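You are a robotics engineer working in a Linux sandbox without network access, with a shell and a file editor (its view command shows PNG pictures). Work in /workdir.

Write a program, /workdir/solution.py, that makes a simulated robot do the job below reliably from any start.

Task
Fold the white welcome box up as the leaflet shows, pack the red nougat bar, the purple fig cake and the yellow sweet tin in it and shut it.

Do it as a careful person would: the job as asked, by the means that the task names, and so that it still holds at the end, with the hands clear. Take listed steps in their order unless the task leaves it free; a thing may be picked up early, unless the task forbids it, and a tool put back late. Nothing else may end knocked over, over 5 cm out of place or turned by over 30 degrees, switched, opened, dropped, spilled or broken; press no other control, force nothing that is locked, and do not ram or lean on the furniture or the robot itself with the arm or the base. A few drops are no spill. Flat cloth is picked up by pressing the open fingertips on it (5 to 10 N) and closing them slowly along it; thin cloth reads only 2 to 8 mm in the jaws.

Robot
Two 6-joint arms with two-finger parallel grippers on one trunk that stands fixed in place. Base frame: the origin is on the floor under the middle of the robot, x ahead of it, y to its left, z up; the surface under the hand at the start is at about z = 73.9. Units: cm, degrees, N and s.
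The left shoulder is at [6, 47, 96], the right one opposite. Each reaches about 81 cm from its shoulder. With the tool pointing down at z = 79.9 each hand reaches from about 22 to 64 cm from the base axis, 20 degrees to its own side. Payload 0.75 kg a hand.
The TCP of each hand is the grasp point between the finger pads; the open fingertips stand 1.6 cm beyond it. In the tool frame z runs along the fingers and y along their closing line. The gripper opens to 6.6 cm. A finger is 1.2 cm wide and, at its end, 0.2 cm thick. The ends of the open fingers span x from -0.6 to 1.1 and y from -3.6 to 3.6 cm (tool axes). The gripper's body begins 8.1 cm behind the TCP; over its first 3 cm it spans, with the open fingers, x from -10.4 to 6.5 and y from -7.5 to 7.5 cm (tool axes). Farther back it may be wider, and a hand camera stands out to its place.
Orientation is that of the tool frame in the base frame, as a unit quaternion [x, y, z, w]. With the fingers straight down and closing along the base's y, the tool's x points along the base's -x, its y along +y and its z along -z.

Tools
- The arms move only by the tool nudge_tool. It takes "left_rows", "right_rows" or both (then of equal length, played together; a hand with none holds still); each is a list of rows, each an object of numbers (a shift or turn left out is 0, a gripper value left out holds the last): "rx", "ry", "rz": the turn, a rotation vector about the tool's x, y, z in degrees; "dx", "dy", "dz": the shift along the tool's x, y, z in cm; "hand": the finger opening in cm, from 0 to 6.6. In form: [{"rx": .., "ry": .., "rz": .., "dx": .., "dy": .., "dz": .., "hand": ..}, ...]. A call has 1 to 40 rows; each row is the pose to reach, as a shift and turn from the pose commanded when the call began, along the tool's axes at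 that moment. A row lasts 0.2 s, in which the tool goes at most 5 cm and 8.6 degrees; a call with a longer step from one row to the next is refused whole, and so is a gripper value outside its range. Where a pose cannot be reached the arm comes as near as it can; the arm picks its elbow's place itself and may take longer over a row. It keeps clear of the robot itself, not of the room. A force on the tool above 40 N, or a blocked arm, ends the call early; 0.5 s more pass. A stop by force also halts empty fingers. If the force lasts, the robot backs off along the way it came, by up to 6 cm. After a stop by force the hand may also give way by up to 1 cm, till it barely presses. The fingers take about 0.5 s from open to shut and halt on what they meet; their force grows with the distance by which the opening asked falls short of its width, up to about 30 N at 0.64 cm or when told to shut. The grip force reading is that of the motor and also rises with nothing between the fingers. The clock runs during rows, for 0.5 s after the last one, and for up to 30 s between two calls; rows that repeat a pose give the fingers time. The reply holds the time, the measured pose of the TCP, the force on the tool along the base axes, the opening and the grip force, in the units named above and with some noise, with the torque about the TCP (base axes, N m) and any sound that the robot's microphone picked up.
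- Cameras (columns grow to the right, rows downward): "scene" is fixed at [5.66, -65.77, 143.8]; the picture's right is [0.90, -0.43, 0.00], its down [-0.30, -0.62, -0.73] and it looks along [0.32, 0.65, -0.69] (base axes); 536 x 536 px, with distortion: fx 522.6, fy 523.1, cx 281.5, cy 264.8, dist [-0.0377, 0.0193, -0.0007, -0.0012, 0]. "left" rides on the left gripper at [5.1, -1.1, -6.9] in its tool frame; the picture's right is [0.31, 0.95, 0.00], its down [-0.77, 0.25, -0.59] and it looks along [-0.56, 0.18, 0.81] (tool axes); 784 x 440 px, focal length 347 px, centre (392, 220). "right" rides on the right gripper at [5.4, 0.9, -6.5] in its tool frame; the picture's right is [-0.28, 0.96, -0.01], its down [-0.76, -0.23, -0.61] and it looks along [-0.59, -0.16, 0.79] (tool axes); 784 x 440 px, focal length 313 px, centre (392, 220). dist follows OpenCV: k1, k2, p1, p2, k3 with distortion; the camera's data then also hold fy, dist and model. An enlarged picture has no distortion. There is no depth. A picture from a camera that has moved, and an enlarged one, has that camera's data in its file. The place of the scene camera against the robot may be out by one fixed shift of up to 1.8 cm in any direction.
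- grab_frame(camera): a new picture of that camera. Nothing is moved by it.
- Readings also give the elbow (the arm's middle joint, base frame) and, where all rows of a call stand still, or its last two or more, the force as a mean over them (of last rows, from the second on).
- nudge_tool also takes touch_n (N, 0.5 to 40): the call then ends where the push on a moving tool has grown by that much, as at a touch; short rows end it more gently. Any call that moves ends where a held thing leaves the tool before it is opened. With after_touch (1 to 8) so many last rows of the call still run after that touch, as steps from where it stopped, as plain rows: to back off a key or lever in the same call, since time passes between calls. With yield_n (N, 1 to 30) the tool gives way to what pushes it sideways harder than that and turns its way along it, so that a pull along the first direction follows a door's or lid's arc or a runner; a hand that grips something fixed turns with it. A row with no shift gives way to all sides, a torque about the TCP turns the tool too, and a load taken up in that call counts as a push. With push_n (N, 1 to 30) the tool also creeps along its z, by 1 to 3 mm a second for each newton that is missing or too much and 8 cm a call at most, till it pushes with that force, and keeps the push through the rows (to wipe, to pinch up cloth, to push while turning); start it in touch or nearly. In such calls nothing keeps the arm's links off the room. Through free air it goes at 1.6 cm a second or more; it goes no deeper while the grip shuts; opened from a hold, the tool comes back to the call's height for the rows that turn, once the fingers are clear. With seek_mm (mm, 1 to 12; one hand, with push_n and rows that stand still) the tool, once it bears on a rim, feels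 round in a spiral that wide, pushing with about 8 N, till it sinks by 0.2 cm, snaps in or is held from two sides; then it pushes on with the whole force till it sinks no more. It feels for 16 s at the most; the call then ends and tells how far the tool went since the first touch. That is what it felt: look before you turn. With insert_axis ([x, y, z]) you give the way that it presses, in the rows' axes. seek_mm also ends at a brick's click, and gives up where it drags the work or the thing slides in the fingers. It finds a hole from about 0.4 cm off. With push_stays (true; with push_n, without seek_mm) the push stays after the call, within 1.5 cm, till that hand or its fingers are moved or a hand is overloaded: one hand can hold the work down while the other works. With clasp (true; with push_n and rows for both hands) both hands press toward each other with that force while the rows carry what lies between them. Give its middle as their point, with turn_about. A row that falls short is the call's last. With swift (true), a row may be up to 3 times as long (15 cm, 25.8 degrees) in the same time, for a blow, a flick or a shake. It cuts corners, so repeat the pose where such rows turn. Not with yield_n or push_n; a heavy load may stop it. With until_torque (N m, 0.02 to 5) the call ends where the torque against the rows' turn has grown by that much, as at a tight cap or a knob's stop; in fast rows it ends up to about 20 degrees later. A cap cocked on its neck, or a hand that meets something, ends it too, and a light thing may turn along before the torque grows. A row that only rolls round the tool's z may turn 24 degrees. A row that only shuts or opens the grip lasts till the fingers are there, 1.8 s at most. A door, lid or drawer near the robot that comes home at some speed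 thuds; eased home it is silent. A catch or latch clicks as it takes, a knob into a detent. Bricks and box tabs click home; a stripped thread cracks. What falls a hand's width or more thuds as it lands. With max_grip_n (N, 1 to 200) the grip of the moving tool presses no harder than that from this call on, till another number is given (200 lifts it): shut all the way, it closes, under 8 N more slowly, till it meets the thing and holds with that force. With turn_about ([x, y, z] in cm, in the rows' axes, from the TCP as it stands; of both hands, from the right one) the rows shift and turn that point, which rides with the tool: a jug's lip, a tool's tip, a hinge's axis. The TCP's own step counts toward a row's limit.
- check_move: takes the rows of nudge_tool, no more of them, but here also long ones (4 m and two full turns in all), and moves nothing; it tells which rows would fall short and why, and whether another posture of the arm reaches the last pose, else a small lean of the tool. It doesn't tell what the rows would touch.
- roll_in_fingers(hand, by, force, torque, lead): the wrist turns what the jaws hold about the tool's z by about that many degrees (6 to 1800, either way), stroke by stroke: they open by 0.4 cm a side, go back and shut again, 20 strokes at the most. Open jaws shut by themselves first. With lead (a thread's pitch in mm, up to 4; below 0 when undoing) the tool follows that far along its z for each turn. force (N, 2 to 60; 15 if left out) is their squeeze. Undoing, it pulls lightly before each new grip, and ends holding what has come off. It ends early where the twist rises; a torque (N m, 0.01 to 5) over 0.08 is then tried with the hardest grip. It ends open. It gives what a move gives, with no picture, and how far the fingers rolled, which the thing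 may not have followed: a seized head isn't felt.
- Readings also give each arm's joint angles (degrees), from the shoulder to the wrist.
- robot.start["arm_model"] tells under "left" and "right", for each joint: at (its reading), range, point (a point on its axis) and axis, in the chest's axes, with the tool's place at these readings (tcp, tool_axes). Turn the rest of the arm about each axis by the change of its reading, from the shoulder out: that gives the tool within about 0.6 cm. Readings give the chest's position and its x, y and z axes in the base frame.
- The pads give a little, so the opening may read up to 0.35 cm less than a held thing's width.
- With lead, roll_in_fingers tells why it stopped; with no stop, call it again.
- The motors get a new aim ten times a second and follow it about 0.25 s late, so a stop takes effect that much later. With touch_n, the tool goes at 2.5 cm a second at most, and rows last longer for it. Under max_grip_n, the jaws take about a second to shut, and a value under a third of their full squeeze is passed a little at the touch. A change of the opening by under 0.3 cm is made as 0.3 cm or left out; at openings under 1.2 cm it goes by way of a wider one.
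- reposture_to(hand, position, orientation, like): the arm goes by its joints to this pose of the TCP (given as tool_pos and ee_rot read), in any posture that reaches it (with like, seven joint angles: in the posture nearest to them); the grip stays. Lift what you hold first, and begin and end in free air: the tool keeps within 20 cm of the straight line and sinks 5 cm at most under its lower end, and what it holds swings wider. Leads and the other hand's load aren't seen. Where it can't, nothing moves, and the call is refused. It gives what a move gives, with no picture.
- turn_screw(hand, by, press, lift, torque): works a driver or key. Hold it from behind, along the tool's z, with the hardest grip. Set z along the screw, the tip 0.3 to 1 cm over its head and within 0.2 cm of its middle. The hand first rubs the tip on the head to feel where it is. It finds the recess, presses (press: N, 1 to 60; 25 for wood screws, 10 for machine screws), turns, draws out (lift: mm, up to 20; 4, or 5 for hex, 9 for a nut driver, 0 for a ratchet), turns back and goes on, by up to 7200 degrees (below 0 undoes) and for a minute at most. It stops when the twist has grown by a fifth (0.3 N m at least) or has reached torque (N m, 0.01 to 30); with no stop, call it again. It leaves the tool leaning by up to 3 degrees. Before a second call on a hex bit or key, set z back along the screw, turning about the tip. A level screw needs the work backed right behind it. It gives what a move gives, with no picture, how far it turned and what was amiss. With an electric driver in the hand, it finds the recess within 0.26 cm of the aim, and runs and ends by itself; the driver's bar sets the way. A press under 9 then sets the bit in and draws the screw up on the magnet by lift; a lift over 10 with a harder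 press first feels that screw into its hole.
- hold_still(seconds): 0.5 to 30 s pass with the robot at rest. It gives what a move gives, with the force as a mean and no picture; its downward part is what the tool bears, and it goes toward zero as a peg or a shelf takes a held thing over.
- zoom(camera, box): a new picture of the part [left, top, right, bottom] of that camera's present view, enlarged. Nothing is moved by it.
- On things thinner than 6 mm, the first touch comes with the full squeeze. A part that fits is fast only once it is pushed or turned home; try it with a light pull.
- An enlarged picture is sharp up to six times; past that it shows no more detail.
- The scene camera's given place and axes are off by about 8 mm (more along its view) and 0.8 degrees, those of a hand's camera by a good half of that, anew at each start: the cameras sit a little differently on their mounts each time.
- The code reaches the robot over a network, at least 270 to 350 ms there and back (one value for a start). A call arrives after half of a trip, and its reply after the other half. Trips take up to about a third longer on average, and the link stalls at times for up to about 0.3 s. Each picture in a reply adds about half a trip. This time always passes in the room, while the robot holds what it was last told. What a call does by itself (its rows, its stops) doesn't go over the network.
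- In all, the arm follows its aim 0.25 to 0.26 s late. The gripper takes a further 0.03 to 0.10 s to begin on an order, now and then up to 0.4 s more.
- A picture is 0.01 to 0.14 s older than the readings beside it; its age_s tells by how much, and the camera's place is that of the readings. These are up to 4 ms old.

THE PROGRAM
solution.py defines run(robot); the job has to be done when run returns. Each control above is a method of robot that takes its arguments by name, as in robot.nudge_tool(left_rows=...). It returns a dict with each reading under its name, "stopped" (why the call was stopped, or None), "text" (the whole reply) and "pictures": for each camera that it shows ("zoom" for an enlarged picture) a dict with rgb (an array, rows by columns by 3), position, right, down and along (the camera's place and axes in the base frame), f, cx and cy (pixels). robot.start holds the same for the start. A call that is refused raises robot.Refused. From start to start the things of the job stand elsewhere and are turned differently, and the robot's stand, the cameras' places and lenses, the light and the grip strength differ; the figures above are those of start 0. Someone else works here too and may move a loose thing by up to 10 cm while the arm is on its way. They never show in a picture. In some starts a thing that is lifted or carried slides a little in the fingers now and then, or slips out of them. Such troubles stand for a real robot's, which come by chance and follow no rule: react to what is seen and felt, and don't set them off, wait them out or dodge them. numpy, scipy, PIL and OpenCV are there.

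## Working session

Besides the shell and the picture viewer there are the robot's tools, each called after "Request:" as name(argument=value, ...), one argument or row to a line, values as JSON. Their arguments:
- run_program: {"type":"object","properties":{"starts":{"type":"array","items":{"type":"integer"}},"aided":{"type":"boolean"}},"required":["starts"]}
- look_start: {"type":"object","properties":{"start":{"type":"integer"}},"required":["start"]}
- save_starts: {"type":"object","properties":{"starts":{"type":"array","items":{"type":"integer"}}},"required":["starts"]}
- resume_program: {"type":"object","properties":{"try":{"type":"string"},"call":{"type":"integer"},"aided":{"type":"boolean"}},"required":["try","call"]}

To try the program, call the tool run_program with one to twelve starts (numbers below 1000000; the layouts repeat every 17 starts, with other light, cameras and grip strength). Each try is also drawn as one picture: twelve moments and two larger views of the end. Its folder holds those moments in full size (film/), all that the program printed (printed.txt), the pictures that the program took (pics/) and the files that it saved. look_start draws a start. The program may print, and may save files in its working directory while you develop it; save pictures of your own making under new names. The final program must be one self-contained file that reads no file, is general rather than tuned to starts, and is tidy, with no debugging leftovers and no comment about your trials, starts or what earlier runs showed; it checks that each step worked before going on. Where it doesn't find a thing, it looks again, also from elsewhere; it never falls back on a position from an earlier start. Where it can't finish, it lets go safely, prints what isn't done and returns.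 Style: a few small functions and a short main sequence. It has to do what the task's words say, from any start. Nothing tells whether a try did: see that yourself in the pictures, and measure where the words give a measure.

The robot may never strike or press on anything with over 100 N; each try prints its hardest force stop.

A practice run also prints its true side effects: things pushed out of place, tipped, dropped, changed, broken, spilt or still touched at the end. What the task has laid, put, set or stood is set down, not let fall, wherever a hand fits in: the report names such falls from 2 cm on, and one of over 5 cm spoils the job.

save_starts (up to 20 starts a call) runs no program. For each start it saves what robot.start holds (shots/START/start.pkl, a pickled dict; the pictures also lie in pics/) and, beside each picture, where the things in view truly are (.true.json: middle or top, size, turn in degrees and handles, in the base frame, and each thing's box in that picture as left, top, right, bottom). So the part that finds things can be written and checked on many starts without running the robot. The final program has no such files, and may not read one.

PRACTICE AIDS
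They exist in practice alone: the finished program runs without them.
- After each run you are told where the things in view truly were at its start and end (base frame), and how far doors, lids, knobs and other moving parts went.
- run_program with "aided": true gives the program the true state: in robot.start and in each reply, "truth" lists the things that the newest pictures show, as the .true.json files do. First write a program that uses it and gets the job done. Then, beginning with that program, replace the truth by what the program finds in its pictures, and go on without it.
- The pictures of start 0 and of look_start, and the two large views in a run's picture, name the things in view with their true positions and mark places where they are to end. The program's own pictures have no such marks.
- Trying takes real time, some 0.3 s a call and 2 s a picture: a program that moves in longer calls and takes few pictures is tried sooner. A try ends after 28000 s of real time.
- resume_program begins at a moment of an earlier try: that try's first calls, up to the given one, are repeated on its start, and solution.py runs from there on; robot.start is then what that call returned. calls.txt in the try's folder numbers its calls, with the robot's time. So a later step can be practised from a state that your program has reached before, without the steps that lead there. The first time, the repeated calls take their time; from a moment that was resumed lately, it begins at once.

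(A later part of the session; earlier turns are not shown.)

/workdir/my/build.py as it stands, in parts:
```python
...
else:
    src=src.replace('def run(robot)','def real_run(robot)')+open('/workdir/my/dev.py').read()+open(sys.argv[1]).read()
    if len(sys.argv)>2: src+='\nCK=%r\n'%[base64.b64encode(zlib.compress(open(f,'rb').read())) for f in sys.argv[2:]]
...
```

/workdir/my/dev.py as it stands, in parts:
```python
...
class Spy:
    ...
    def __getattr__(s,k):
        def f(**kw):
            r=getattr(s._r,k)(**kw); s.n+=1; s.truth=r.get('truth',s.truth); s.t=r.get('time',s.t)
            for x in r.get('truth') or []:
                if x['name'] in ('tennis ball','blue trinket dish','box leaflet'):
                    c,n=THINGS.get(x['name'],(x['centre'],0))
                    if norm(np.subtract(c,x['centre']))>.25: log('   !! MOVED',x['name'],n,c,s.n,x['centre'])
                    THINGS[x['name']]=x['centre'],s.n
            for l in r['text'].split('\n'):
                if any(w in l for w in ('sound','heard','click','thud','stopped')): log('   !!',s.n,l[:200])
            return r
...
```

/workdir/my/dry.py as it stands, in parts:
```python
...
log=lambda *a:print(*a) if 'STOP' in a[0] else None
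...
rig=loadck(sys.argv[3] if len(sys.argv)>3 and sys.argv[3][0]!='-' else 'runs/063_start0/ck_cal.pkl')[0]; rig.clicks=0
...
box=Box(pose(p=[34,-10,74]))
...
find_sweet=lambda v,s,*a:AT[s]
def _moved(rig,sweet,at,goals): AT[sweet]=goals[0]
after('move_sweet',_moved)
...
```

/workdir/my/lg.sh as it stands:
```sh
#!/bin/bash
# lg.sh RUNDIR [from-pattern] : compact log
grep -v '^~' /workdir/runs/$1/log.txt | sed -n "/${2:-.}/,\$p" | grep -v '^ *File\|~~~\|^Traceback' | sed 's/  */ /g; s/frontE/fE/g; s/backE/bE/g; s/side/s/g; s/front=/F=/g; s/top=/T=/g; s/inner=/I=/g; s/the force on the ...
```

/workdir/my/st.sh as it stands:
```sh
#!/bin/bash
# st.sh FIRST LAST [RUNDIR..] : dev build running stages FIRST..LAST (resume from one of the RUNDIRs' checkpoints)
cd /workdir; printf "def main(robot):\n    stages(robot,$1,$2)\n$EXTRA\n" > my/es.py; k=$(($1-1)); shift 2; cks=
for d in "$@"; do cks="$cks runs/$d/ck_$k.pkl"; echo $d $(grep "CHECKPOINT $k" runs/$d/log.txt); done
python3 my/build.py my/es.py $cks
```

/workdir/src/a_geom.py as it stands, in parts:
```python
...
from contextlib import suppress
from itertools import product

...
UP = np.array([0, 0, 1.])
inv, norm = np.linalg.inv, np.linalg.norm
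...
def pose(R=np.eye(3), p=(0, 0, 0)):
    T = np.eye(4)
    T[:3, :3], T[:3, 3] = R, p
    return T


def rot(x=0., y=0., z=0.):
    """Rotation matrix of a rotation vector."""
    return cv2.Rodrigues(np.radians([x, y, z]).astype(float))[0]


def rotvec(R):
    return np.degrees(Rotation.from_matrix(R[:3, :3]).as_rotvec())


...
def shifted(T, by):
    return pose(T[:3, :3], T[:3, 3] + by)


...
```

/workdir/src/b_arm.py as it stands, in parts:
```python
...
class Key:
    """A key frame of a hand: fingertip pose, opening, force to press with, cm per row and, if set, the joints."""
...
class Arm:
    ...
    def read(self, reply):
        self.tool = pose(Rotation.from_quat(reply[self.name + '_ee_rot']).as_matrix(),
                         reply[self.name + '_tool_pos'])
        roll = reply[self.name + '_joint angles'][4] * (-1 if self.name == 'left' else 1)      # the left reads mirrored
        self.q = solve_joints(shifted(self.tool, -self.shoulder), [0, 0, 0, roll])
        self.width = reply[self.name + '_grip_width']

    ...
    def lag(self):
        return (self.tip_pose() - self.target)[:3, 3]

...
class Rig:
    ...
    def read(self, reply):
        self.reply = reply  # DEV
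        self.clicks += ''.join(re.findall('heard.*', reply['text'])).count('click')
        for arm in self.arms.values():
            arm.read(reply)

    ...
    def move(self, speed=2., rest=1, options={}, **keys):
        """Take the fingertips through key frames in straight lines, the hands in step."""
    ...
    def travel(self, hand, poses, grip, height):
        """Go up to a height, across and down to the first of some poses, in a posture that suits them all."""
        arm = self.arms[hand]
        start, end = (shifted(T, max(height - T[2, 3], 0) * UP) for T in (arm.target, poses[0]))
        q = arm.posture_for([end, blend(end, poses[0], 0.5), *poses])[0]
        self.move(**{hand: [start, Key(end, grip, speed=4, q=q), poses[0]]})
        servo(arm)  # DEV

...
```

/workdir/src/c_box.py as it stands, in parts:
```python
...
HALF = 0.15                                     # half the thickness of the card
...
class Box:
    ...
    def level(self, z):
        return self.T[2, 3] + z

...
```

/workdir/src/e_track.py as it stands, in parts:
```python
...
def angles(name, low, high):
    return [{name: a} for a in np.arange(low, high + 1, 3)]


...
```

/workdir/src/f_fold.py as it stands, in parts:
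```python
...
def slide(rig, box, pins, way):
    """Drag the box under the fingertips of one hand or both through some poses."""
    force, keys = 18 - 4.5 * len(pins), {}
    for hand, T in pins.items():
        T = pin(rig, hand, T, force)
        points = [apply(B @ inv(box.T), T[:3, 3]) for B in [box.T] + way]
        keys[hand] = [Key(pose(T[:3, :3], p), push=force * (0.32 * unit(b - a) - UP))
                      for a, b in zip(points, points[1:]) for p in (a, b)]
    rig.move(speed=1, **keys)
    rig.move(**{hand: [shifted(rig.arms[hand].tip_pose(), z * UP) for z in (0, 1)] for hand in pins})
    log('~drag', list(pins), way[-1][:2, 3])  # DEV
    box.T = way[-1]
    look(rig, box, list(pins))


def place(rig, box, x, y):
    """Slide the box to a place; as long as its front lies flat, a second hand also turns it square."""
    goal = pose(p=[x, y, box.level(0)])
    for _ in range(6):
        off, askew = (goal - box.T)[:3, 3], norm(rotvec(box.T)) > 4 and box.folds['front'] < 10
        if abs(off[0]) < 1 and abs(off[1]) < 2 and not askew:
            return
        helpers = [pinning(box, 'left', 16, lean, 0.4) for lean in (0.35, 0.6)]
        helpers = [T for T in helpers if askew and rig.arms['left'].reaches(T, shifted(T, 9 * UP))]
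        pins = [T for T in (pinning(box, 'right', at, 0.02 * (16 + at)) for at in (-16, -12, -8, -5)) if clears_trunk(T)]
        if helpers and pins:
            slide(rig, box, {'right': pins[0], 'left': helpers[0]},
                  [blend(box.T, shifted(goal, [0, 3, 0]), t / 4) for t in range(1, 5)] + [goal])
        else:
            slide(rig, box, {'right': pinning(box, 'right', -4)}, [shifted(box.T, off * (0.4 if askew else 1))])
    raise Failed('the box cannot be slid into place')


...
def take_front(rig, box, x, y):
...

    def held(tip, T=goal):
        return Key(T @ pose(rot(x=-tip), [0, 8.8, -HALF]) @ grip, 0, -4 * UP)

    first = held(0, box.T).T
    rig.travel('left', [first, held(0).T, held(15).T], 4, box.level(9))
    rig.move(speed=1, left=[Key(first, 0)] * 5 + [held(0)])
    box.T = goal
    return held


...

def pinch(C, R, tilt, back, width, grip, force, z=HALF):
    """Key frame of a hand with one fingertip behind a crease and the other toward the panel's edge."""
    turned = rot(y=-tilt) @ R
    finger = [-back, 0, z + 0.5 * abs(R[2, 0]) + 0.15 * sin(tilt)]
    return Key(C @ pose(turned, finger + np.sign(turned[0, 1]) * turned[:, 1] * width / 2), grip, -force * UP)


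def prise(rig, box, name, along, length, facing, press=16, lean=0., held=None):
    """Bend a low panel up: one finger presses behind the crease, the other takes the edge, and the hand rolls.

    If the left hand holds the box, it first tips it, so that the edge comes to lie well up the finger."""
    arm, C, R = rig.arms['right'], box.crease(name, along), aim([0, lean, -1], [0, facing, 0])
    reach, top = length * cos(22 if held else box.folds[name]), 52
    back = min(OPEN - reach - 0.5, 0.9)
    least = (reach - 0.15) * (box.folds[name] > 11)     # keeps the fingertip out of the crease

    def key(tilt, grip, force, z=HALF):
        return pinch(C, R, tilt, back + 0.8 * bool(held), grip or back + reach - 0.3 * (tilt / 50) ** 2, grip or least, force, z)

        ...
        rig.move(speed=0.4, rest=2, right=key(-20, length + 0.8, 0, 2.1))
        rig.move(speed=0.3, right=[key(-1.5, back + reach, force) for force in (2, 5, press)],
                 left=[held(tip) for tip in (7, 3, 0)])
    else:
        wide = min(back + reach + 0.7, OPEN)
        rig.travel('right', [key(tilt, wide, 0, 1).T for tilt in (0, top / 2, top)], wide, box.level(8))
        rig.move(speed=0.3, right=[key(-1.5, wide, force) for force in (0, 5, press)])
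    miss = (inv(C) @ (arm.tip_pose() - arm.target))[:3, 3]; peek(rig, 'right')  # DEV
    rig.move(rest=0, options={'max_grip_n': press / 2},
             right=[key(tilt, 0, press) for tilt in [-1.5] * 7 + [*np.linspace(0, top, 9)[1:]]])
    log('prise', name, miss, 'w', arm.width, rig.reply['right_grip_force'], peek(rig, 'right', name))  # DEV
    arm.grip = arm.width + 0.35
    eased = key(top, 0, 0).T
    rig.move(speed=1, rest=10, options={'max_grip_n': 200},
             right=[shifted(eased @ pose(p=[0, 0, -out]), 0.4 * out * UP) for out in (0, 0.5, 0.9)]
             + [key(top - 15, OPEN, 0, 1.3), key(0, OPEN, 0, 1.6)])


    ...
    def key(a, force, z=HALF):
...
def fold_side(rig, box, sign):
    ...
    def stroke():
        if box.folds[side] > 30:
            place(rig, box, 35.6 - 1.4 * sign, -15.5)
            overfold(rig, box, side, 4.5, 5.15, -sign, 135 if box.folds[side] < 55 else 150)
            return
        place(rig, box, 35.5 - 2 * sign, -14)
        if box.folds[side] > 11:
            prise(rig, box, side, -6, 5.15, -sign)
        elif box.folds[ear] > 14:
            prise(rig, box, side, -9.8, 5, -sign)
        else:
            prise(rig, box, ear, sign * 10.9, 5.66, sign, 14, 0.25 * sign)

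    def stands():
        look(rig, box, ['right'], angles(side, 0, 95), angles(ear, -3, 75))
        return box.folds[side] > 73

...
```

```bash
cd /workdir && for d in runs/07[23]_start*; do echo -n "${d#runs/}: "; grep -v '^~' $d/log.txt | sed -n '/CHECKPOINT 3/,/CHECKPOINT 4/p' | grep '^prise\|^over\|passed its' | sed 's/prise \(wing\)\?\([^ ]*\).* w \([0-9.]*\) \([0-9.]*\) .*=\([0-9-]*\)/P\2\5(\3)/; s/over .*=\([0-9]*\).*/O\1/; s/.*passed its.*/40N/' | tr '\n' ' '; echo; done | grep O; W=140 my/lg.sh 073_start15 'CHECKPOINT 2' | grep -v 'left the tool'
```

```text
072_start10: P+69(3.77) O126 O172 P-82(4.11) O153 O172 Pflap80(4.08) O101 
072_start12: P+8(0.0) P+70(3.82) O124 O172 P-83(4.15) O152 O172 Pflap80(4.09) O102 
072_start4: P+56(3.97) P+87(3.13) O145 O172 P-83(4.12) O148 O172 Pflap82(4.03) O105 
072_start6: P+57(3.98) P+92(2.82) O149 O172 P-83(4.16) O153 O172 Pflap82(4.03) O106 
072_start7: P+69(3.77) O127 O172 P-82(4.11) O144 O172 Pflap80(4.08) O101 
073_start0: P+5(0.0) P+78(4.0) O138 Pflap79(4.16) O105 P-83(4.1) O150 O172 O172 
073_start11: P+54(3.92) P+88(3.84) O140 Pflap79(4.08) O100 P-82(4.14) O148 O172 O172 
073_start12: P+5(0.0) P+80(3.85) O146 Pflap79(4.09) O100 P-82(4.12) O148 O172 O172 
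073_start14: P+69(3.78) O132 Pflap79(4.08) O100 P-81(4.08) O153 O172 O172 
073_start15: P+15(0.0) P+82(3.81) O143 Pflap78(4.06) O102 P-80(4.13) O148 O172 O172 
073_start16: P+0(0.0) P+72(3.86) O127 Pflap78(4.12) O101 P-81(4.16) O150 O172 O172 
CHECKPOINT 2 call 399 time 928.8
 see #405 0.73 [35.03 -11.13] -1.3 err [-0.3 -0.7] 
 see #422 0.77 [35.08 -11.26] -1.6 err [-0.3 -0.6] F=47 T=8/28 I=22/2 s+=74 fE+=88 s-=80 fE-=91
 see #428 0.82 [35.31 -4.31] -1.6 err [-0.2 -0.6] T=7/28 I=22/1
roll F=90 T=88 I=12 s+=89 s-=89 fE+=90 fE-=90 bE+=92 bE-=90 [35.7, -3.7, 75.0] -1.0 l [-0.06 0.11 0.11] [-6 7 7] 5.09 r [0.22 -0.17 -0.16] [
roll F=89 T=91 I=10 s+=89 s-=89 fE+=90 fE-=90 bE+=72 bE-=71 [35.1, -3.6, 75.0] -5.0 l [-0.14 -0.07 0.06] [-6 6 6] 5.09 r [-0.14 -0.5 -0.95] 
rolled F=89 T=97 I=60 s+=90 s-=90 fE+=90 fE-=90 bE+=70 bE-=71 [35.2, -3.6, 75.0] -4.0 l [0.23 -0.19 0.25] [-8 11 4] 2.66 r [-0.15 -0.5 -0.92
 !! 441 heard: click, click
squeeze F=90 T=81 I=100 s+=89 s-=89 fE+=90 fE-=90 bE+=69 bE-=70 [35.5, -4.1, 75.0] -1.0 l [0.14 -0.3 0.48] [-10 11 8] 0.83 r [-0.02 -0.29 -0
press F=90 T=88 I=92 s+=89 s-=89 fE+=90 fE-=90 bE+=69 bE-=70 [35.5, -4.1, 75.0] -1.0 l [0.14 -0.33 0.37] [-6 6 6] 0.9 r [-0.13 -0.23 -0.13] 
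let go F=91 T=90 I=90 s+=89 s-=89 fE+=90 fE-=90 bE+=70 bE-=70 [35.5, -4.2, 75.0] -1.0 l [0.02 -0.11 -0.07] [-5 6 -1] 2.98 r [-0.14 -0.26 -0.
 see #459 0.64 [35.26 -4.17] -1.2 err [-0.2 -0.6] F=88 T=95/90 I=96/90 s+=89 fE+=100/90 bE+=90/88 s-=89 fE-=83/90 bE-=88/85
press F=91 T=90 I=89 s+=89 s-=89 fE+=90 fE-=90 bE+=88 bE-=85 [35.5, -3.5, 75.0] -1.0 l [0.02 -0.04 -0.02] [7 -6 0] 6.59 r [-0.07 -0.29 -0.17
 see #472 0.66 [35.19 -4.13] -1.4 err [-0.3 -0.5] 
CHECKPOINT 3 call 472 time 1110.5
 see #477 0.59 [32.55 -4.87] 0.5 err [-0.2 -0.5] 
prise wing+ [0.07 -0.44 -0.05] w 0.0 19.1 wing+=15
 see #487 0.62 [31.67 -5.02] -0.9 err [-0.5 -0.6] wing+=9
 see #493 0.70 [31.81 -4.95] -1.1 err [-0.4 -0.6] wing+=13/15
 see #498 0.67 [31.86 -5.29] -1.1 err [-0.3 -0.5] 
prise wing+ [0.02 -0.28 -0.03] w 3.81 0.0 wing+=82
 see #508 0.65 [31.3 -5.23] -2.2 err [-0.3 -0.4] wing+=40
over wing+ 140 wing+=143 1.44 [7.4, 3.2, 20.0]
 see #519 0.68 [31.36 -5.31] -2.3 err [-0.2 -0.5] wing+=78
 see #524 0.62 [35.35 -5.36] -0.9 err [-0.3 -0.6] 
prise flap [0.36 0.1 -0.] w 4.06 5.6 flap=78
 see #536 0.63 [36.06 -4.8] -0.9 err [-0.2 -0.6] flap=39
over flap 106 flap=102 2.98 [-9.5, -9.9, 20.5]
 see #549 0.69 [36.04 -4.96] -0.8 err [-0.3 -0.7] flap=54
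 see #554 0.62 [39.6 -5.49] -0.9 err [-0.3 -0.7] 
prise wing- [-0.04 0.08 0.05] w 4.13 5.3 wing-=80
 see #564 0.63 [40.57 -5.01] 0.5 err [-0.3 -0.7] wing-=41
over wing- 140 wing-=148 1.31 [-18.3, -9.0, 28.7]
 see #575 0.64 [40.74 -4.9] 1.2 err [-0.4 -0.7] wing-=80
 see #580 0.60 [40.77 -5.] 1.2 err [-0.3 -0.7] 
over wing- 176 wing-=172 2.5 [0.8, 0.2, 23.0]
 see #591 0.64 [41.09 -4.74] 1.6 err [-0.2 -0.7] wing-=98
 see #596 0.66 [32.19 -5.] 0.5 err [-0.2 -0.6] 
over wing+ 176 wing+=172 2.34 [-2.0, -1.0, 20.8]
 see #607 0.66 [31.99 -5.04] 0.3 err [-0.3 -0.6] wing+=98
CHECKPOINT 4 call 607 time 1473.0
 see #616 0.61 [36.47 -1.62] -1.0 err [-0.2 -0.6] 
lid up back=79 lid=29
 see #637 0.61 [36.98 -0.57] 0.2 err [-0.2 -0.6] back=29 lid=12
CHECKPOINT 5 call 637 time 1553.3
 see #643 0.65 [36.94 -0.69] 0.2 err [-0.3 -0.7] 
take red nougat bar [31.88 32.22] [0.08 0.33 0.09] -> [37.05 -4.29]
gripped 3.74 3.7 [-0.07 0.03 -0.07]
packed red nougat bar 0.19
 see #660 0.62 [36.98 -0.71] 0.2 err [-0.2 -0.6] 
take purple fig cake [40.24 33.43] [0.16 0.31 -0.] -> [34.07 1.88]
gripped 4.67 5.3 [-0.13 0.03 -0.06]
packed purple fig cake 0.36
 see #688 0.64 [36.96 -0.7] 0.2 err [-0.2 -0.6] 
take yellow sweet tin [36.87 40.89] [0.18 0.18 0.2] -> [40.25 1.61]
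gripped 5.28 3.2 [-0. -0.04 -0.03]
packed yellow sweet tin 0.34
CHECKPOINT 6 call 699 time 1691.6
 see #703 0.61 [36.95 -0.73] 0.3 err [-0.3 -0.6] back=23 lid=20/12
leaning back=90 lid=66 flap=53 wing+=98 wing-=97 [0.14 -0.13 -0.01]
backed back=90 lid=70 flap=53 wing+=98 wing-=97
tucked back=87 lid=84 flap=102 wing+=98 wing-=97
pressed back=88 lid=95 flap=85 wing+=98
 see #731 0.46 [36.44 1.77] 2.7 err [-0.1 -0.2] back=85 lid=97/95
CHECKPOINT 7 call 731 time 1770.6
```

```bash
cd /workdir && python3 - <<'E'
import re
s=open('src/f_fold.py').read()
def rep(a,b):
    global s
    assert s.count(a)==1,a
    s=s.replace(a,b)
rep('''    rig.move(speed=1, **keys)
    rig.move(**{hand: [shifted''','''    rig.move(speed=1, **keys)
    arms = [rig.arms[hand] for hand in pins]
    for _ in range(2):
        if max(norm(arm.lag[:2]) for arm in arms) > 0.6:
            log('~lag', [arm.lag for arm in arms])  # DEV
            rig.move(**{arm.name: Key(arm.target, push=arm.push - arm.lag * [2, 3, 0]) for arm in arms})
    rig.move(**{hand: [shifted''')
rep('''    for _ in range(6):
        off, askew = (goal - box.T)[:3, 3], norm(rotvec(box.T)) > 4 and box.folds['front'] < 10
        if abs(off[0]) < 1 and abs(off[1]) < 2 and not askew:''','''    for slack in (1, 1, 1, 1.2, 1.4, 1.6, 2):
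        off, askew = (goal - box.T)[:3, 3], norm(rotvec(box.T)) > 4 * slack and box.folds['front'] < 10
        if abs(off[0]) < slack and abs(off[1]) < 2 * slack and not askew:''')
rep('''    def held(tip, T=goal):
        return Key(T @ pose(rot(x=-tip), [0, 8.8, -HALF]) @ grip, 0, -4 * UP)

    first = held(0, box.T).T
    rig.travel('left', [first, held(0).T, held(15).T], 4, box.level(9))
    rig.move(speed=1, left=[Key(first, 0)] * 5 + [held(0)])
    box.T = goal
    return held
''','''    def held(T, tip=0):
        return Key(T @ pose(rot(x=-tip), [0, 8.8, -HALF]) @ grip, 0, -4 * UP)

    rig.travel('left', [held(box.T).T, held(goal).T, held(goal, 15).T], 4, box.level(9))
    rig.move(speed=1, left=[Key(held(box.T).T, 0)] * 5 + [held(goal)])
    box.T = shifted(goal, rig.arms['left'].lag * [1, 1, 0])
    rig.move(left=held(box.T))
    return partial(held, box.T)
''')
rep('''def pinch(C, R, tilt, back, width, grip, force, z=HALF):''','''def pinch(C, R, tilt, back, width, grip, force, z=HALF, pull=0.):''')
rep('''width / 2), grip, -force * UP)
''','''width / 2), grip, -force * (UP + pull * C[:3, 0]))
''')
rep('press=16, lean=0., held=None):','press=16, lean=0., pull=0., held=None):')
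rep('grip or least, force, z)','grip or least, force, z, pull)')
rep('''    rig.move(rest=0, options={'max_grip_n': press / 2},
             right=[key(tilt, 0, press) for tilt in [-1.5] * 7 + [*np.linspace(0, top, 9)[1:]]])
''','''    with suppress(Stopped):                     # the end of the roll is as hard as the arm allows
        rig.move(rest=0, options={'max_grip_n': press / 2},
                 right=[key(tilt, 0, press) for tilt in [-1.5] * 7 + [*np.linspace(0, top, 9)[1:]]])
''')
rep('prise(rig, box, side, -9.8, 5, -sign)','prise(rig, box, side, -10.6, 5, -sign, pull=0.1 + 0.1 * sign)')
rep('''angles(side, 0, 95), angles(ear, -3, 75))''','''angles(side, 0, min(box.folds[side] + 48, 95)), angles(ear, -3, 48))''')
open('src/f_fold.py','w').write(s)
s=open('src/a_geom.py').read()
rep('from itertools','from functools import partial\nfrom itertools')
open('src/a_geom.py','w').write(s)
s=open('my/dev.py').read()
rep('''            for l in r['text']''','''            if k=='nudge_tool':
                fr=sys._getframe(1); names=[]
                while fr:
                    if fr.f_code.co_name not in ('play','send','move','stroke','repeat'): names.append('%s:%d'%(fr.f_code.co_name,fr.f_lineno-fr.f_code.co_firstlineno))
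                    fr=fr.f_back
                with open('forces.txt','a') as o: print(s.n,'<'.join(names[:2]),*r['left_contact_force'],*r['right_contact_force'],file=o)
            for l in r['text']''')
open('my/dev.py','w').write(s)
E
python3 my/dry.py 1 7 | awk '!s[$0]++' | cut -c1-150; cat src/g_sweets.py; my/st.sh 0 7
```

```text
-- fold the sides up 6
fold_sides>fold_side>prise r 16 table=1.7 body=1.7floor 
fold_sides>fold_side>prise r 24 table=1.7 body=1.7floor 
fold_sides>fold_side>prise>travel r 11 leaf=2.0 
fold_sides>fold_side>prise r 7 leaf=1.4 
fold_sides>fold_side>prise r 24 table=2.0 leaf=1.7 body=1.9floor 
fold_sides>fold_side>prise r 31 table=2.0 body=1.9floor 
fold_sides>fold_side>prise>travel r 11 leaf=2.1 
fold_sides>fold_side>prise r 21 table=2.0 leaf=1.8 body=2.0floor 
fold_sides>fold_side>prise r 28 table=2.0 body=2.0floor 
fold_sides>fold_side>overfold>travel r 13 fing=0.5side+ 
fold_sides>fold_side>overfold r 21 table=1.7 body=1.7floor 
fold_sides>fold_side>overfold r 19 table=1.7 body=1.7floor 
fold_sides>fold_side>overfold r 21 table=2.2 body=2.2floor 
fold_sides>fold_side>overfold r 18 table=2.1 body=2.2floor 
fold_sides>fold_side>prise r 16 table=2.0 body=1.9floor 
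fold_sides>fold_side>prise r 24 table=2.0 body=1.9floor 
fold_sides>fold_side>prise r 16 table=2.0 body=2.0floor 
fold_sides>fold_side>prise r 24 table=2.0 body=2.0floor 
fold_sides>fold_side>overfold>travel r 13 fing=0.5side- 
fold_sides>fold_side>overfold r 21 table=2.2 body=1.0side+ 
fold_sides>fold_side>overfold r 18 table=2.1 body=1.0side+ right room=8 [ 41.  62.  55.  33.  99. -53.] 
-- fold the ears in 227
fold_ears>fold_ear>tuck_ear>travel r 20 plat=2.1 fing=0.2side- 
fold_ears>fold_ear>tuck_ear>travel l 20 plat=2.1 fing=0.2side- 
fold_ears>fold_ear>place>slide r 9 body=2.2back ear- 
fold_ears>fold_ear>tuck_ear>travel r 20 leaf=1.6 fing=0.2side+ right room=7 [  30.   37.   91.   24.   51. -168.] 
fold_ears>fold_ear>tuck_ear r 26  right room=7 [  30.   35.   94.   25.   50. -168.] 
fold_ears>fold_ear>tuck_ear>travel l 20 ball=0.2 leaf=1.6 fing=0.2side+ 
fold_ears>fold_ear>tuck_ear l 26 ball=0.3 
fold_ears>fold_ear>tuck_ear l 15 ball=1.6 
-- roll the front wall over 345
fold_front>raise_front>travel l 23 table=1.6 
fold_front>raise_front>take_side>travel r 33 plat=1.8 
fold_front>raise_front>take_side r 6 plat=2.1 
fold_front>raise_front lr 13 table=1.5 
fold_front>raise_front>leave_side r 8 plat=1.8 
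fold_front>place>slide r 9 body=1.2inner 
fold_front>place>slide r 3 body=1.2inner 
fold_front>place>slide>look>withdraw>travel r 11 hands=1.6 
fold_front>roll_front>hold_sides r 14 table=1.5 body=1.5lid 
fold_front>roll_front l 25 body=-0.6inner 
fold_front>roll_front r 6 table=1.5 body=1.5lid 
fold_front>roll_front l 12 body=-1.0inner 
fold_front>roll_front l 11 body=-0.6inner 
fold_front>roll_front l 2 body=0.2inner 
fold_front>roll_front>press_tabs r 28 hands=2.0 plat=2.1 
fold_front>roll_front>press_tabs>work_tabs_in l 13 hands=2.0 body=0.2inner 
fold_front>roll_front>press_tabs>work_tabs_in l 6 hands=2.0 body=0.5inner 
fold_front>roll_front>press_tabs r 11 hands=2.0 plat=2.1 
-- fold the wings and the flap in 514
crease_lid>crease_lid_panel>take_front>travel l 20 body=2.1top 
crease_lid>crease_lid_panel>take_front l 10 body=2.1top 
crease_lid>crease_lid_panel>take_front l 2 body=2.1top 
crease_lid>crease_lid_panel>prise>travel r 11 leaf=1.0 fing=0.5wing+ 
crease_lid>crease_lid_panel>prise l 4 body=2.1top 
crease_lid>crease_lid_panel>prise r 5 leaf=1.3 
crease_lid>crease_lid_panel>prise rl 12 body=2.1top 
crease_lid>crease_lid_panel>prise r 25 table=1.7 plat=1.4 body=1.7lid 
crease_lid>crease_lid_panel>prise r 31 table=1.7 plat=1.4 body=1.7lid 
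crease_lid>crease_lid_panel>overfold>travel r 11 fing=0.5wing+ 
crease_lid>crease_lid_panel>overfold r 23 table=1.8 body=1.9lid 
crease_lid>crease_lid_panel>overfold r 22 table=1.8 body=1.9lid 
crease_lid>crease_lid_panel>leave_front l 7 body=2.1top 
crease_lid>crease_lid_panel>prise>travel r 20 fing=0.5flap 
crease_lid>crease_lid_panel>prise r 16 table=1.6 body=1.6wing+ 
crease_lid>crease_lid_panel>prise r 24 table=1.6 body=1.6wing+ 
crease_lid>crease_lid_panel>overfold>travel r 19 fing=0.5flap 
crease_lid>crease_lid_panel>take_front l 11 body=2.1top 
crease_lid>crease_lid_panel>prise>travel r 11 fing=0.5wing- 
crease_lid>crease_lid_panel>prise rl 13 body=2.1top 
crease_lid>crease_lid_panel>prise r 16 table=1.7 leaf=0.8 body=1.7lid 
crease_lid>crease_lid_panel>prise r 24 table=1.7 leaf=0.4 body=1.5wing+ 
crease_lid>crease_lid_panel>overfold>travel r 10 fing=0.5wing- 
crease_lid>crease_lid_panel>overfold r 20 table=1.8 leaf=1.3 body=0.8wing+ 
crease_lid>crease_lid_panel>take_front l 7 body=2.1top 
crease_lid>crease_lid_panel>overfold r 26 body=1.2wing+ 
crease_lid>crease_lid_panel>overfold r 25 body=1.2wing+ 
crease_lid>crease_lid_panel>take_front l 15 body=2.1top 
crease_lid>crease_lid_panel>overfold>travel r 10 fing=0.5wing+ 
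crease_lid>crease_lid_panel>overfold r 32 body=0.4wing- 
crease_lid>crease_lid_panel>overfold r 28 body=0.4wing- 
-- raise the back wall and the lid 775
raise_lid>take_front>travel l 20 body=2.1top 
raise_lid>take_front l 13 body=2.1top 
raise_lid>take_front l 2 body=2.1top 
raise_lid>leave_front l 7 body=2.1top 
raise_lid>take_side>travel l 34 body=1.6top fing=0.5floor 
raise_lid>take_side l 6 body=1.6top 
raise_lid>travel r 33 table=0.9 
raise_lid rl 14 table=0.5 body=1.2top 
raise_lid>leave_side l 8 body=1.4top 
-- pack the sweets 844


# ---------------------------------------------------------------- the sweets

class Sweet:
    """A thing to pack: its size, the bounds of its warmth and greenness, its place in the box and where it was seen."""

    def __init__(self, name, length, width, colour, berth):
        self.name, self.length, self.width, self.colour = name, length, width, colour
        self.berth, self.at = pose(rot(z=berth[2]), [*berth[:2], HALF]), None
        self.turns = range(0, 360, 15 if length == width else 180)
        ring = [(cos(a), sin(a)) for a in self.turns] if length == width else list(product((-1, 1), (-1, 1)))
        self.corners = np.array([(x * length / 2, y * width / 2, z) for x, y in ring for z in (0, 1.95)])

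    @property
    def outline(self):
        return np.float32(apply(self.at, self.corners)[:, :2])

    def distance(self, T):
        """How far the sweet's outline is from that at another pose."""
        return norm(self.outline[:, None] - apply(T, self.corners)[:, :2], axis=2).min(1).max()

    def gap(self, T):
        """How far the open fingertips of a hand at some pose are from the sweet."""
        tips = apply(T, list(product((-0.6, 0.6), (-3.4, 3.4), [0])))[:, :2]
        return -max(cv2.pointPolygonTest(cv2.convexHull(self.outline), tip.tolist(), True) for tip in tips)


SWEETS = [Sweet('red nougat bar', 11, 3.8, ((0.5, -3), (3, -0.1)), (0, -3.6, 0)),
          Sweet('purple fig cake', 7, 4.8, ((-3, -3), (0.45, -0.2)), (-2.9, 2.6, 90)),
          Sweet('yellow sweet tin', 5.4, 5.4, ((0.6, 0.15), (3, 3)), (3.3, 2.3, 0))]
LOOKOUTS = [((30, 38, 36), (37, 38)), ((30, 15, 36), (35, 12)), ((41, 21, 34), (55, 16)), ((42, 38, 36), (50, 38)),
            ((28, 26, 36), (30, 26)), ((26, 8, 28), (30, -2)), ((38, 14, 28), (50, 0))]
WORK_ZONE = 25                                  # the y up to which folding needs the table


def view_from(rig, hand, eye, target, z):
    """A picture taken from a point above the table toward one on it."""
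    arm = rig.arms[hand]
    camera = pose(aim(np.subtract([*target, 0], eye), [-1, 0, 0]) @ rot(z=90), eye + z * UP)
    rig.travel(hand, [camera @ inv(arm.mount) @ pose(p=arm.tip)], OPEN, z + 11)
    return rig.view(hand)


def look_for(rig, sweets, z, lookouts, at_least=1):
    """Look from one place after another until some sweets are found; returns the views."""
    missing, views = set(sweets), []
    for eye, target in lookouts:
        views.append(view_from(rig, 'left', eye, target, z))
        for sweet in SWEETS:
            T = find_sweet(views[-1], sweet, z)
            if T is not None:
                sweet.at = shifted(T, (z - T[2, 3]) * UP)
                missing.discard(sweet)
        if not missing and len(views) >= at_least:
            return views
    raise Failed('the ' + ' and the '.join(sweet.name for sweet in missing) + ' cannot be found')


def plan_grip(arm, sweet, goals):
    """The plainest poses of the hand in which to take a sweet clear of the others and to set it down at one of some goals."""
    def workable(poses):
        return [(T, q) for T in filter(clears_trunk, poses) for q, room in [arm.posture_for([shifted(T, 8 * UP), T])] if room > 8]

    spare = (sweet.length > sweet.width) * (sweet.length / 2 - 1.3)
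    ways = product((0, 12, -12, 24, -24, 35, -35), (0, 10, -10), (0, 12, -12, 24, -24), {*np.linspace(-spare, spare, 5)}, (0, 0.6, 9))
    for lean, tilt, skew, along, crowding in sorted(ways, key=lambda way: np.abs(way) @ [1, 3, 1.5, 10, 100]):
        R = aim(-UP, [1, 0, 0]) @ rot(y=lean) @ rot(x=tilt)
        grip = pose(R, UP + R[:, 2] / R[2, 2] * (0.55 * abs(sin(lean)) + 2.8 * abs(sin(tilt)) - 0.55))
        takes = [sweet.at @ pose(rot(z=turn)) @ pose(rot(z=skew), [along, 0, 0]) @ grip for turn in sweet.turns]
        takes = workable(T for T in takes if all(other.gap(T) > 1 - crowding for other in SWEETS if other is not sweet))
        puts = takes and workable(goal @ pose(rot(z=turn)) @ pose(p=[along, 0, 0]) @ grip for goal in goals for turn in (0, 180))
        if puts:
            log('~grip', sweet.name, lean, tilt, skew, along, crowding)  # DEV
            take, put = min(product(takes, puts), key=lambda pair: norm(pair[0][1] - pair[1][1]))
            return take[0], put[0]
    raise Failed(f'the {sweet.name} is out of reach')


def move_sweet(rig, sweet, goals):
    """Take a sweet gently to one of some poses, unless it has moved, is missed or slips out."""
    arm, at, height = rig.arms['left'], sweet.at, sweet.at[2, 3] + 11
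    take, put = plan_grip(arm, sweet, goals)
    rig.travel('left', [shifted(take, 5.5 * UP), take], OPEN, height)
    now = find_sweet(rig.view('left'), sweet, at[2, 3], 0.4)
    log('take', sweet.name, at[:2, 3], now is not None and (now - at)[:3, 3], '->', put[:2, 3])  # DEV
    if now is None or sweet.distance(now) > 2.2:
        return
    take = shifted(take, np.clip((now - at)[:3, 3], [-3, -3, -0.25], [3, 3, 0.4]))
    rig.move(speed=1, left=take)
    rig.move(rest=8, options={'max_grip_n': 4.5}, left=Key(take, 0))
    log('gripped', arm.width, rig.reply['left_grip_force'], (arm.tip_pose() - take)[:3, 3])  # DEV
    rig.carrying = True
    for T in (shifted(put, 0.1 * UP), take):    # if the way is barred, it goes back to where it was
        with suppress(Stopped):
            if abs(arm.width - sweet.width) < 0.7:
                rig.travel('left', [shifted(T, 2 * UP), T], 0, height)
                rig.move(speed=0.6, left=T)
            break
    rig.carrying, arm.grip, T = False, arm.width, arm.tip_pose()
    rig.move(options={'max_grip_n': 200}, left=[Key(T, arm.width + 0.9)] * 3 + [shifted(T, 6 * UP)])


def clear_table(rig, z):
    """Set those sweets aside that lie where the box is to be folded."""
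    for _ in range(10):
        views = look_for(rig, SWEETS, z, LOOKOUTS, 3)
        in_the_way = [sweet for sweet in SWEETS if sweet.outline[:, 1].min() < WORK_ZONE - 1 or sweet.at[0, 3] < 26]
        if not in_the_way:
            return
        sweet, (grid, room) = in_the_way[0], bare_table(views, z)
        room = np.minimum(np.minimum(room, grid[..., 1] - WORK_ZONE), sweet.length / 3 + 3.3)
        merit = (room - 0.02 * norm(grid[..., :2] - [33, 30], axis=2)) * (abs(grid[..., 0] - 41) < 13)
        spot = grid[np.unravel_index(merit.argmax(), merit.shape)]
        try:
            move_sweet(rig, sweet, [pose(rot(z=turn), spot) for turn in range(0, 180, 30)])
        except Stopped:
            let_go(rig)
    raise Failed('the sweets cannot be set aside')


def pack_sweet(rig, box, sweet):
    over_box, z = [((box.T[0, 3] - 4, box.T[1, 3] + 7, 24), box.T[:2, 3] + [4, 0])], box.level(-HALF)

    def stroke():
        look(rig, box, ['left'])
        move_sweet(rig, sweet, [box.T @ sweet.berth])

    def packed():
        look_for(rig, [sweet], z, over_box + LOOKOUTS)
        log('packed', sweet.name, round(sweet.distance(box.T @ sweet.berth), 2))  # DEV
        return sweet.distance(box.T @ sweet.berth) < 1.3

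    look_for(rig, [sweet], z, LOOKOUTS + over_box)
    repeat(rig, stroke, packed, 8, f'the {sweet.name} is not in its place in the box')


def pack(rig, box):
    for sweet in SWEETS:
        pack_sweet(rig, box, sweet)

Traceback (most recent call last):
  File "/workdir/my/dry.py", line 90, in <module>
    else: print('--',STEPS[i-1][0],round(TOT[0])); STEPS[i-1][1](rig,box)
                                                   ~~~~~~~~~~~~~^^^^^^^^^
  File "/workdir/solution.py", line 1436, in pack
    SPREAD = np.array([0.7, 0.6, 0.6, 2, 2, 3, 0.5, 0.5, 0.5, 0.4, 0.4, 1, 0.9, 0.9, 0.9])
        ^^^^^^^^^^^^^^^^^^^^^^^^^^^
  File "/workdir/solution.py", line 1431, in pack_sweet
  File "/workdir/solution.py", line 814, in repeat
    except Stopped:
        ^^^^^^^^
  File "/workdir/solution.py", line 1423, in stroke
    look_for(rig, [sweet], z, LOOKOUTS + over_box)
        ~~~~^^^^^^^^^^^^^^^^^^^^^^^^^^^^^^^^^^^^^^
  File "/workdir/my/dry.py", line 62, in w
    r=g(rig,box,*a,**k); f(rig,box,*a); return r
                         ~^^^^^^^^^^^^
TypeError: _moved() missing 1 required positional argument: 'goals'
```

```bash
cd /workdir && sed -i 's/def _moved(rig,sweet,at,goals)/def _moved(rig,sweet,goals)/' my/dry.py && python3 my/dry.py 6 7 | awk '!s[$0]++' | cut -c1-150 | tail -12
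```

```text
pack>pack_sweet>packed>look_for>view_from>travel l 24 ball=1.5 
-- shut the lid 76
shut_lid>take_side>travel l 33 fing=-0.2inner 
shut_lid r 24 body=-1.8flap 
shut_lid r 7 body=1.5lid 
shut_lid>tuck_flap>travel l 21 hands=0.2 
shut_lid>tuck_flap l 8 hands=0.3 
shut_lid>tuck_flap r 15 body=-2.2lid 
shut_lid>tuck_flap lr 14 body=-2.1lid 
shut_lid>tuck_flap rl 16 body=-2.1lid 
shut_lid>tuck_flap lr 15 body=-2.2lid 
time [144.50000000000003]
```

Request:
run_program(
  starts=[115,108,116,110,113,112,103,107,104,105,111,109],
  aided=true,
)

```text
start 115: the program ran to its end; ended at 1701 s after 692 calls; force stops 0; side effects: none; picture: runs/074_start115/film.png
truly, at the start (base frame, cm): white welcome box middle [35.5, -1.2, 73.7], turned 162.0 degrees; red nougat bar middle [27.0, 32.7, 74.5], turned -117.0 degrees; white welcome box inside top [35.5, -1.4, 73.8], turned 162.0 degrees; purple fig cake middle [40.6, 32.0, 74.5], turned 62.0 degrees; yellow sweet tin middle [41.3, 21.5, 74.5], turned -151.0 degrees; white welcome box back wall middle [32.1, -11.9, 73.7], turned to -0.0 degrees (shut 90.0, open 0.0); white welcome box left side middle [45.7, -4.5, 73.7], turned to -0.0 degrees (shut 90.0, open 0.0); white welcome box right side middle [25.3, 2.0, 73.7], turned to -0.0 degrees (shut 90.0, open 0.0); white welcome box left back ear middle [42.3, -15.2, 73.7], turned to 0.0 degrees (shut 90.0, open 0.0); white welcome box front wall middle [39.0, 9.4, 73.7], turned to -0.0 degrees (shut 90.0, open 0.0); white welcome box right back ear middle [21.9, -8.6, 73.7], turned to 0.0 degrees (shut 90.0, open 0.0); white welcome box wall top middle [39.9, 12.2, 73.7], turned to -0.0 degrees (shut 90.0, open 0.0); white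 welcome box left front ear middle [49.2, 6.2, 73.7], turned to -0.0 degrees (shut 90.0, open 0.0); white welcome box right front ear middle [28.8, 12.7, 73.7], turned to -0.0 degrees (shut 90.0, open 0.0); white welcome box inner wall middle [40.7, 14.9, 73.7], turned to -0.0 degrees (shut 90.0, open 0.0); white welcome box lid middle [28.8, -22.1, 73.7], turned to 0.0 degrees (shut 90.0, open 0.0)
truly, at the end (base frame, cm): white welcome box wall top middle [36.5, 10.2, 78.8], turned to 87.0 degrees (shut 90.0, open 0.0); white welcome box front wall middle [36.5, 10.5, 76.3], turned to 89.4 degrees (shut 90.0, open 0.0); white welcome box inner wall middle [36.5, 9.8, 76.3], turned to 92.2 degrees (shut 90.0, open 0.0); white welcome box lid middle [36.9, 1.1, 78.5], turned to 94.6 degrees (shut 90.0, open 0.0); white welcome box right side middle [28.7, 1.5, 76.3], turned to 89.9 degrees (shut 90.0, open 0.0); white welcome box right lid wing middle [29.4, 1.1, 76.5], turned to 96.7 degrees (shut 90.0, open 0.0); box leaflet middle [59.8, -24.4, 86.8], turned -91.0 degrees; white welcome box left lid wing middle [44.4, 1.7, 76.5], turned to 94.7 degrees (shut 90.0, open 0.0); white welcome box left side middle [45.0, 2.2, 76.3], turned to 89.7 degrees (shut 90.0, open 0.0); white welcome box back wall middle [37.2, -6.9, 76.3], turned to 87.7 degrees (shut 90.0, open 0.0); tennis ball middle [60.7, 6.3, 77.2], turned 91.0 degrees; blue trinket dish middle [60.7, 6.3, 74.5], turned -89.0 degrees
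truly, parts that move: white welcome box back wall turns from 90 (shut) to 0 (open) degrees: -0 at the start, -9.9 to 90.5 on the way, 87.7 at the end; white welcome box left side turns from 90 (shut) to 0 (open) degrees: -0 at the start, -0.7 to 135.8 on the way, 89.7 at the end; white welcome box right side turns from 90 (shut) to 0 (open) degrees: -0 at the start, -0.1 to 141.2 on the way, 89.9 at the end; white welcome box left back ear turns from 90 (shut) to 0 (open) degrees: 0 at the start, -2.2 to 164.4 on the way, 89.6 at the end; white welcome box front wall turns from 90 (shut) to 0 (open) degrees: -0 at the start, -0.3 to 90.6 on the way, 89.4 at the end; white welcome box right back ear turns from 90 (shut) to 0 (open) degrees: 0 at the start, -15.4 to 164.9 on the way, 89.5 at the end; white welcome box wall top turns from 90 (shut) to 0 (open) degrees: -0 at the start, -0.1 to 97.6 on the way, 87 at the end; white welcome box left front ear turns from 90 (shut) to 0 (open) degrees: -0 at the start, -2.7 to 164 on the way, 89.6 at the end

start 108: the program ran to its end; ended at 1513 s after 614 calls; force stops 0; side effects: none; picture: runs/074_start108/film.png
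truly, at the start (base frame, cm): white welcome box middle [37.4, -17.9, 74.2], turned 167.0 degrees; red nougat bar middle [49.4, 13.0, 75.0], turned 81.0 degrees; white welcome box inside top [37.4, -18.1, 74.3], turned 167.0 degrees; purple fig cake middle [39.2, 16.9, 75.0], turned -20.0 degrees; yellow sweet tin middle [25.1, 7.4, 75.0], turned 32.0 degrees; white welcome box back wall middle [34.9, -28.9, 74.2], turned to -0.0 degrees (shut 90.0, open 0.0); white welcome box right side middle [27.0, -15.5, 74.2], turned to -0.0 degrees (shut 90.0, open 0.0); white welcome box left side middle [47.8, -20.4, 74.2], turned to -0.0 degrees (shut 90.0, open 0.0); white welcome box right back ear middle [24.4, -26.4, 74.2], turned to 0.0 degrees (shut 90.0, open 0.0); white welcome box front wall middle [39.9, -7.0, 74.2], turned to -0.0 degrees (shut 90.0, open 0.0); white welcome box left back ear middle [45.3, -31.2, 74.2], turned to 0.0 degrees (shut 90.0, open 0.0); white welcome box wall top middle [40.6, -4.2, 74.2], turned to -0.0 degrees (shut 90.0, open 0.0); white welcome box right front ear middle [29.5, -4.5, 74.2], turned to -0.0 degrees (shut 90.0, open 0.0); white welcome box left front ear middle [50.4, -9.4, 74.2], turned to -0.0 degrees (shut 90.0, open 0.0); white welcome box inner wall middle [41.2, -1.4, 74.2], turned to -0.0 degrees (shut 90.0, open 0.0); white welcome box lid middle [32.4, -39.3, 74.2], turned to 0.0 degrees (shut 90.0, open 0.0)
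truly, at the end (base frame, cm): white welcome box middle [39.2, -17.1, 74.2], turned -168.0 degrees; red nougat bar middle [32.2, -4.2, 75.0], turned -178.0 degrees; white welcome box inside top [39.2, -17.3, 74.3], turned -168.0 degrees; purple fig cake middle [28.3, 36.0, 75.0], turned 0.0 degrees; yellow sweet tin middle [43.0, 30.5, 75.0], turned 70.0 degrees; white welcome box right lid wing middle [35.9, -37.7, 82.7], turned to 98.6 degrees (shut 90.0, open 0.0); white welcome box lid flap middle [44.9, -44.1, 86.9], turned to 52.2 degrees (shut 90.0, open 0.0); white welcome box lid middle [43.3, -36.8, 80.8], turned to -1.0 degrees (shut 90.0, open 0.0); white welcome box left lid wing middle [50.5, -34.6, 82.7], turned to 97.5 degrees (shut 90.0, open 0.0); white welcome box right back ear middle [35.8, -26.5, 76.7], turned to 87.2 degrees (shut 90.0, open 0.0); white welcome box back wall middle [41.4, -27.8, 75.5], turned to 30.6 degrees (shut 90.0, open 0.0); white welcome box left back ear middle [46.1, -24.3, 76.8], turned to 86.8 degrees (shut 90.0, open 0.0); white welcome box right side middle [31.2, -18.8, 76.7], turned to 91.0 degrees (shut 90.0, open 0.0); white welcome box left side middle [47.2, -15.4, 76.7], turned to 89.1 degrees (shut 90.0, open 0.0); white welcome box wall top middle [37.4, -9.0, 79.3], turned to 86.4 degrees (shut 90.0, open 0.0); white welcome box right front ear middle [32.4, -10.0, 76.7], turned to 89.6 degrees (shut 90.0, open 0.0)
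truly, parts that move: white welcome box back wall turns from 90 (shut) to 0 (open) degrees: -0 at the start, -10.1 to 90.5 on the way, 30.6 at the end; white welcome box right side turns from 90 (shut) to 0 (open) degrees: -0 at the start, -0 to 141 on the way, 91 at the end; white welcome box left side turns from 90 (shut) to 0 (open) degrees: -0 at the start, -0.1 to 139.3 on the way, 89.1 at the end; white welcome box right back ear turns from 90 (shut) to 0 (open) degrees: 0 at the start, -14.9 to 158.4 on the way, 87.2 at the end; white welcome box front wall turns from 90 (shut) to 0 (open) degrees: -0 at the start, -0.1 to 90.7 on the way, 89.4 at the end; white welcome box left back ear turns from 90 (shut) to 0 (open) degrees: 0 at the start, -10.1 to 158.6 on the way, 86.8 at the end; white welcome box wall top turns from 90 (shut) to 0 (open) degrees: -0 at the start, -0 to 97.1 on the way, 86.4 at the end; white welcome box right front ear turns from 90 (shut) to 0 (open) degrees: -0 at the start, -13.2 to 163.5 on the way, 89.6 at the end

start 116: the program ran to its end; ended at 1772 s after 709 calls; force stops 0; side effects: none; picture: runs/074_start116/film.png
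truly, at the start (base frame, cm): white welcome box middle [41.1, -13.3, 75.0], turned 177.0 degrees; red nougat bar middle [31.3, 13.0, 75.8], turned -54.0 degrees; white welcome box inside top [41.1, -13.5, 75.2], turned 177.0 degrees; purple fig cake middle [41.3, 27.6, 75.9], turned -84.0 degrees; yellow sweet tin middle [38.0, 14.4, 75.9], turned -48.0 degrees; white welcome box right front ear middle [31.0, -1.5, 75.0], turned to -0.0 degrees (shut 90.0, open 0.0); white welcome box right side middle [30.4, -12.8, 75.0], turned to -0.0 degrees (shut 90.0, open 0.0); white welcome box front wall middle [41.7, -2.1, 75.0], turned to -0.0 degrees (shut 90.0, open 0.0); white welcome box wall top middle [41.9, 0.8, 75.0], turned to -0.0 degrees (shut 90.0, open 0.0); white welcome box inner wall middle [42.0, 3.6, 75.0], turned to -0.0 degrees (shut 90.0, open 0.0); white welcome box right back ear middle [29.9, -23.9, 75.0], turned to 0.0 degrees (shut 90.0, open 0.0); white welcome box back wall middle [40.6, -24.5, 75.0], turned to -0.0 degrees (shut 90.0, open 0.0); tennis ball middle [58.7, 14.5, 78.6], turned 79.0 degrees; white welcome box left front ear middle [52.4, -2.6, 75.0], turned to -0.0 degrees (shut 90.0, open 0.0); white welcome box left side middle [51.8, -13.9, 75.0], turned to -0.0 degrees (shut 90.0, open 0.0); blue trinket dish middle [58.7, 14.5, 75.9], turned -101.0 degrees
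truly, at the end (base frame, cm): white welcome box wall top middle [36.6, 11.1, 80.1], turned to 86.8 degrees (shut 90.0, open 0.0); white welcome box front wall middle [36.6, 11.4, 77.6], turned to 89.4 degrees (shut 90.0, open 0.0); white welcome box inner wall middle [36.6, 10.7, 77.6], turned to 92.4 degrees (shut 90.0, open 0.0); white welcome box lid flap middle [36.6, 10.2, 77.3], turned to 85.1 degrees (shut 90.0, open 0.0); white welcome box lid middle [36.9, 2.0, 79.8], turned to 94.6 degrees (shut 90.0, open 0.0); white welcome box right side middle [28.7, 2.5, 77.6], turned to 89.9 degrees (shut 90.0, open 0.0); white welcome box right lid wing middle [29.4, 2.1, 77.8], turned to 97.2 degrees (shut 90.0, open 0.0); white welcome box left lid wing middle [44.3, 2.5, 77.8], turned to 95.9 degrees (shut 90.0, open 0.0); white welcome box left side middle [45.0, 2.9, 77.6], turned to 89.7 degrees (shut 90.0, open 0.0); tennis ball middle [58.7, 14.5, 78.6], turned 79.0 degrees; white welcome box back wall middle [37.1, -6.0, 77.6], turned to 87.7 degrees (shut 90.0, open 0.0); blue trinket dish middle [58.7, 14.5, 75.9], turned -101.0 degrees
truly, parts that move: white welcome box right front ear turns from 90 (shut) to 0 (open) degrees: -0 at the start, -16.6 to 172 on the way, 89.6 at the end; white welcome box right side turns from 90 (shut) to 0 (open) degrees: -0 at the start, -0.2 to 142.2 on the way, 89.9 at the end; white welcome box front wall turns from 90 (shut) to 0 (open) degrees: -0 at the start, -0.2 to 90.6 on the way, 89.4 at the end; white welcome box wall top turns from 90 (shut) to 0 (open) degrees: -0 at the start, -0.1 to 96.9 on the way, 86.8 at the end; white welcome box inner wall turns from 90 (shut) to 0 (open) degrees: -0 at the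 start, -0.1 to 99.8 on the way, 92.4 at the end; white welcome box right back ear turns from 90 (shut) to 0 (open) degrees: 0 at the start, -18.6 to 160 on the way, 89.5 at the end; white welcome box back wall turns from 90 (shut) to 0 (open) degrees: -0 at the start, -9 to 90.5 on the way, 87.7 at the end; white welcome box left front ear turns from 90 (shut) to 0 (open) degrees: -0 at the start, -7.6 to 165.2 on the way, 89.6 at the end

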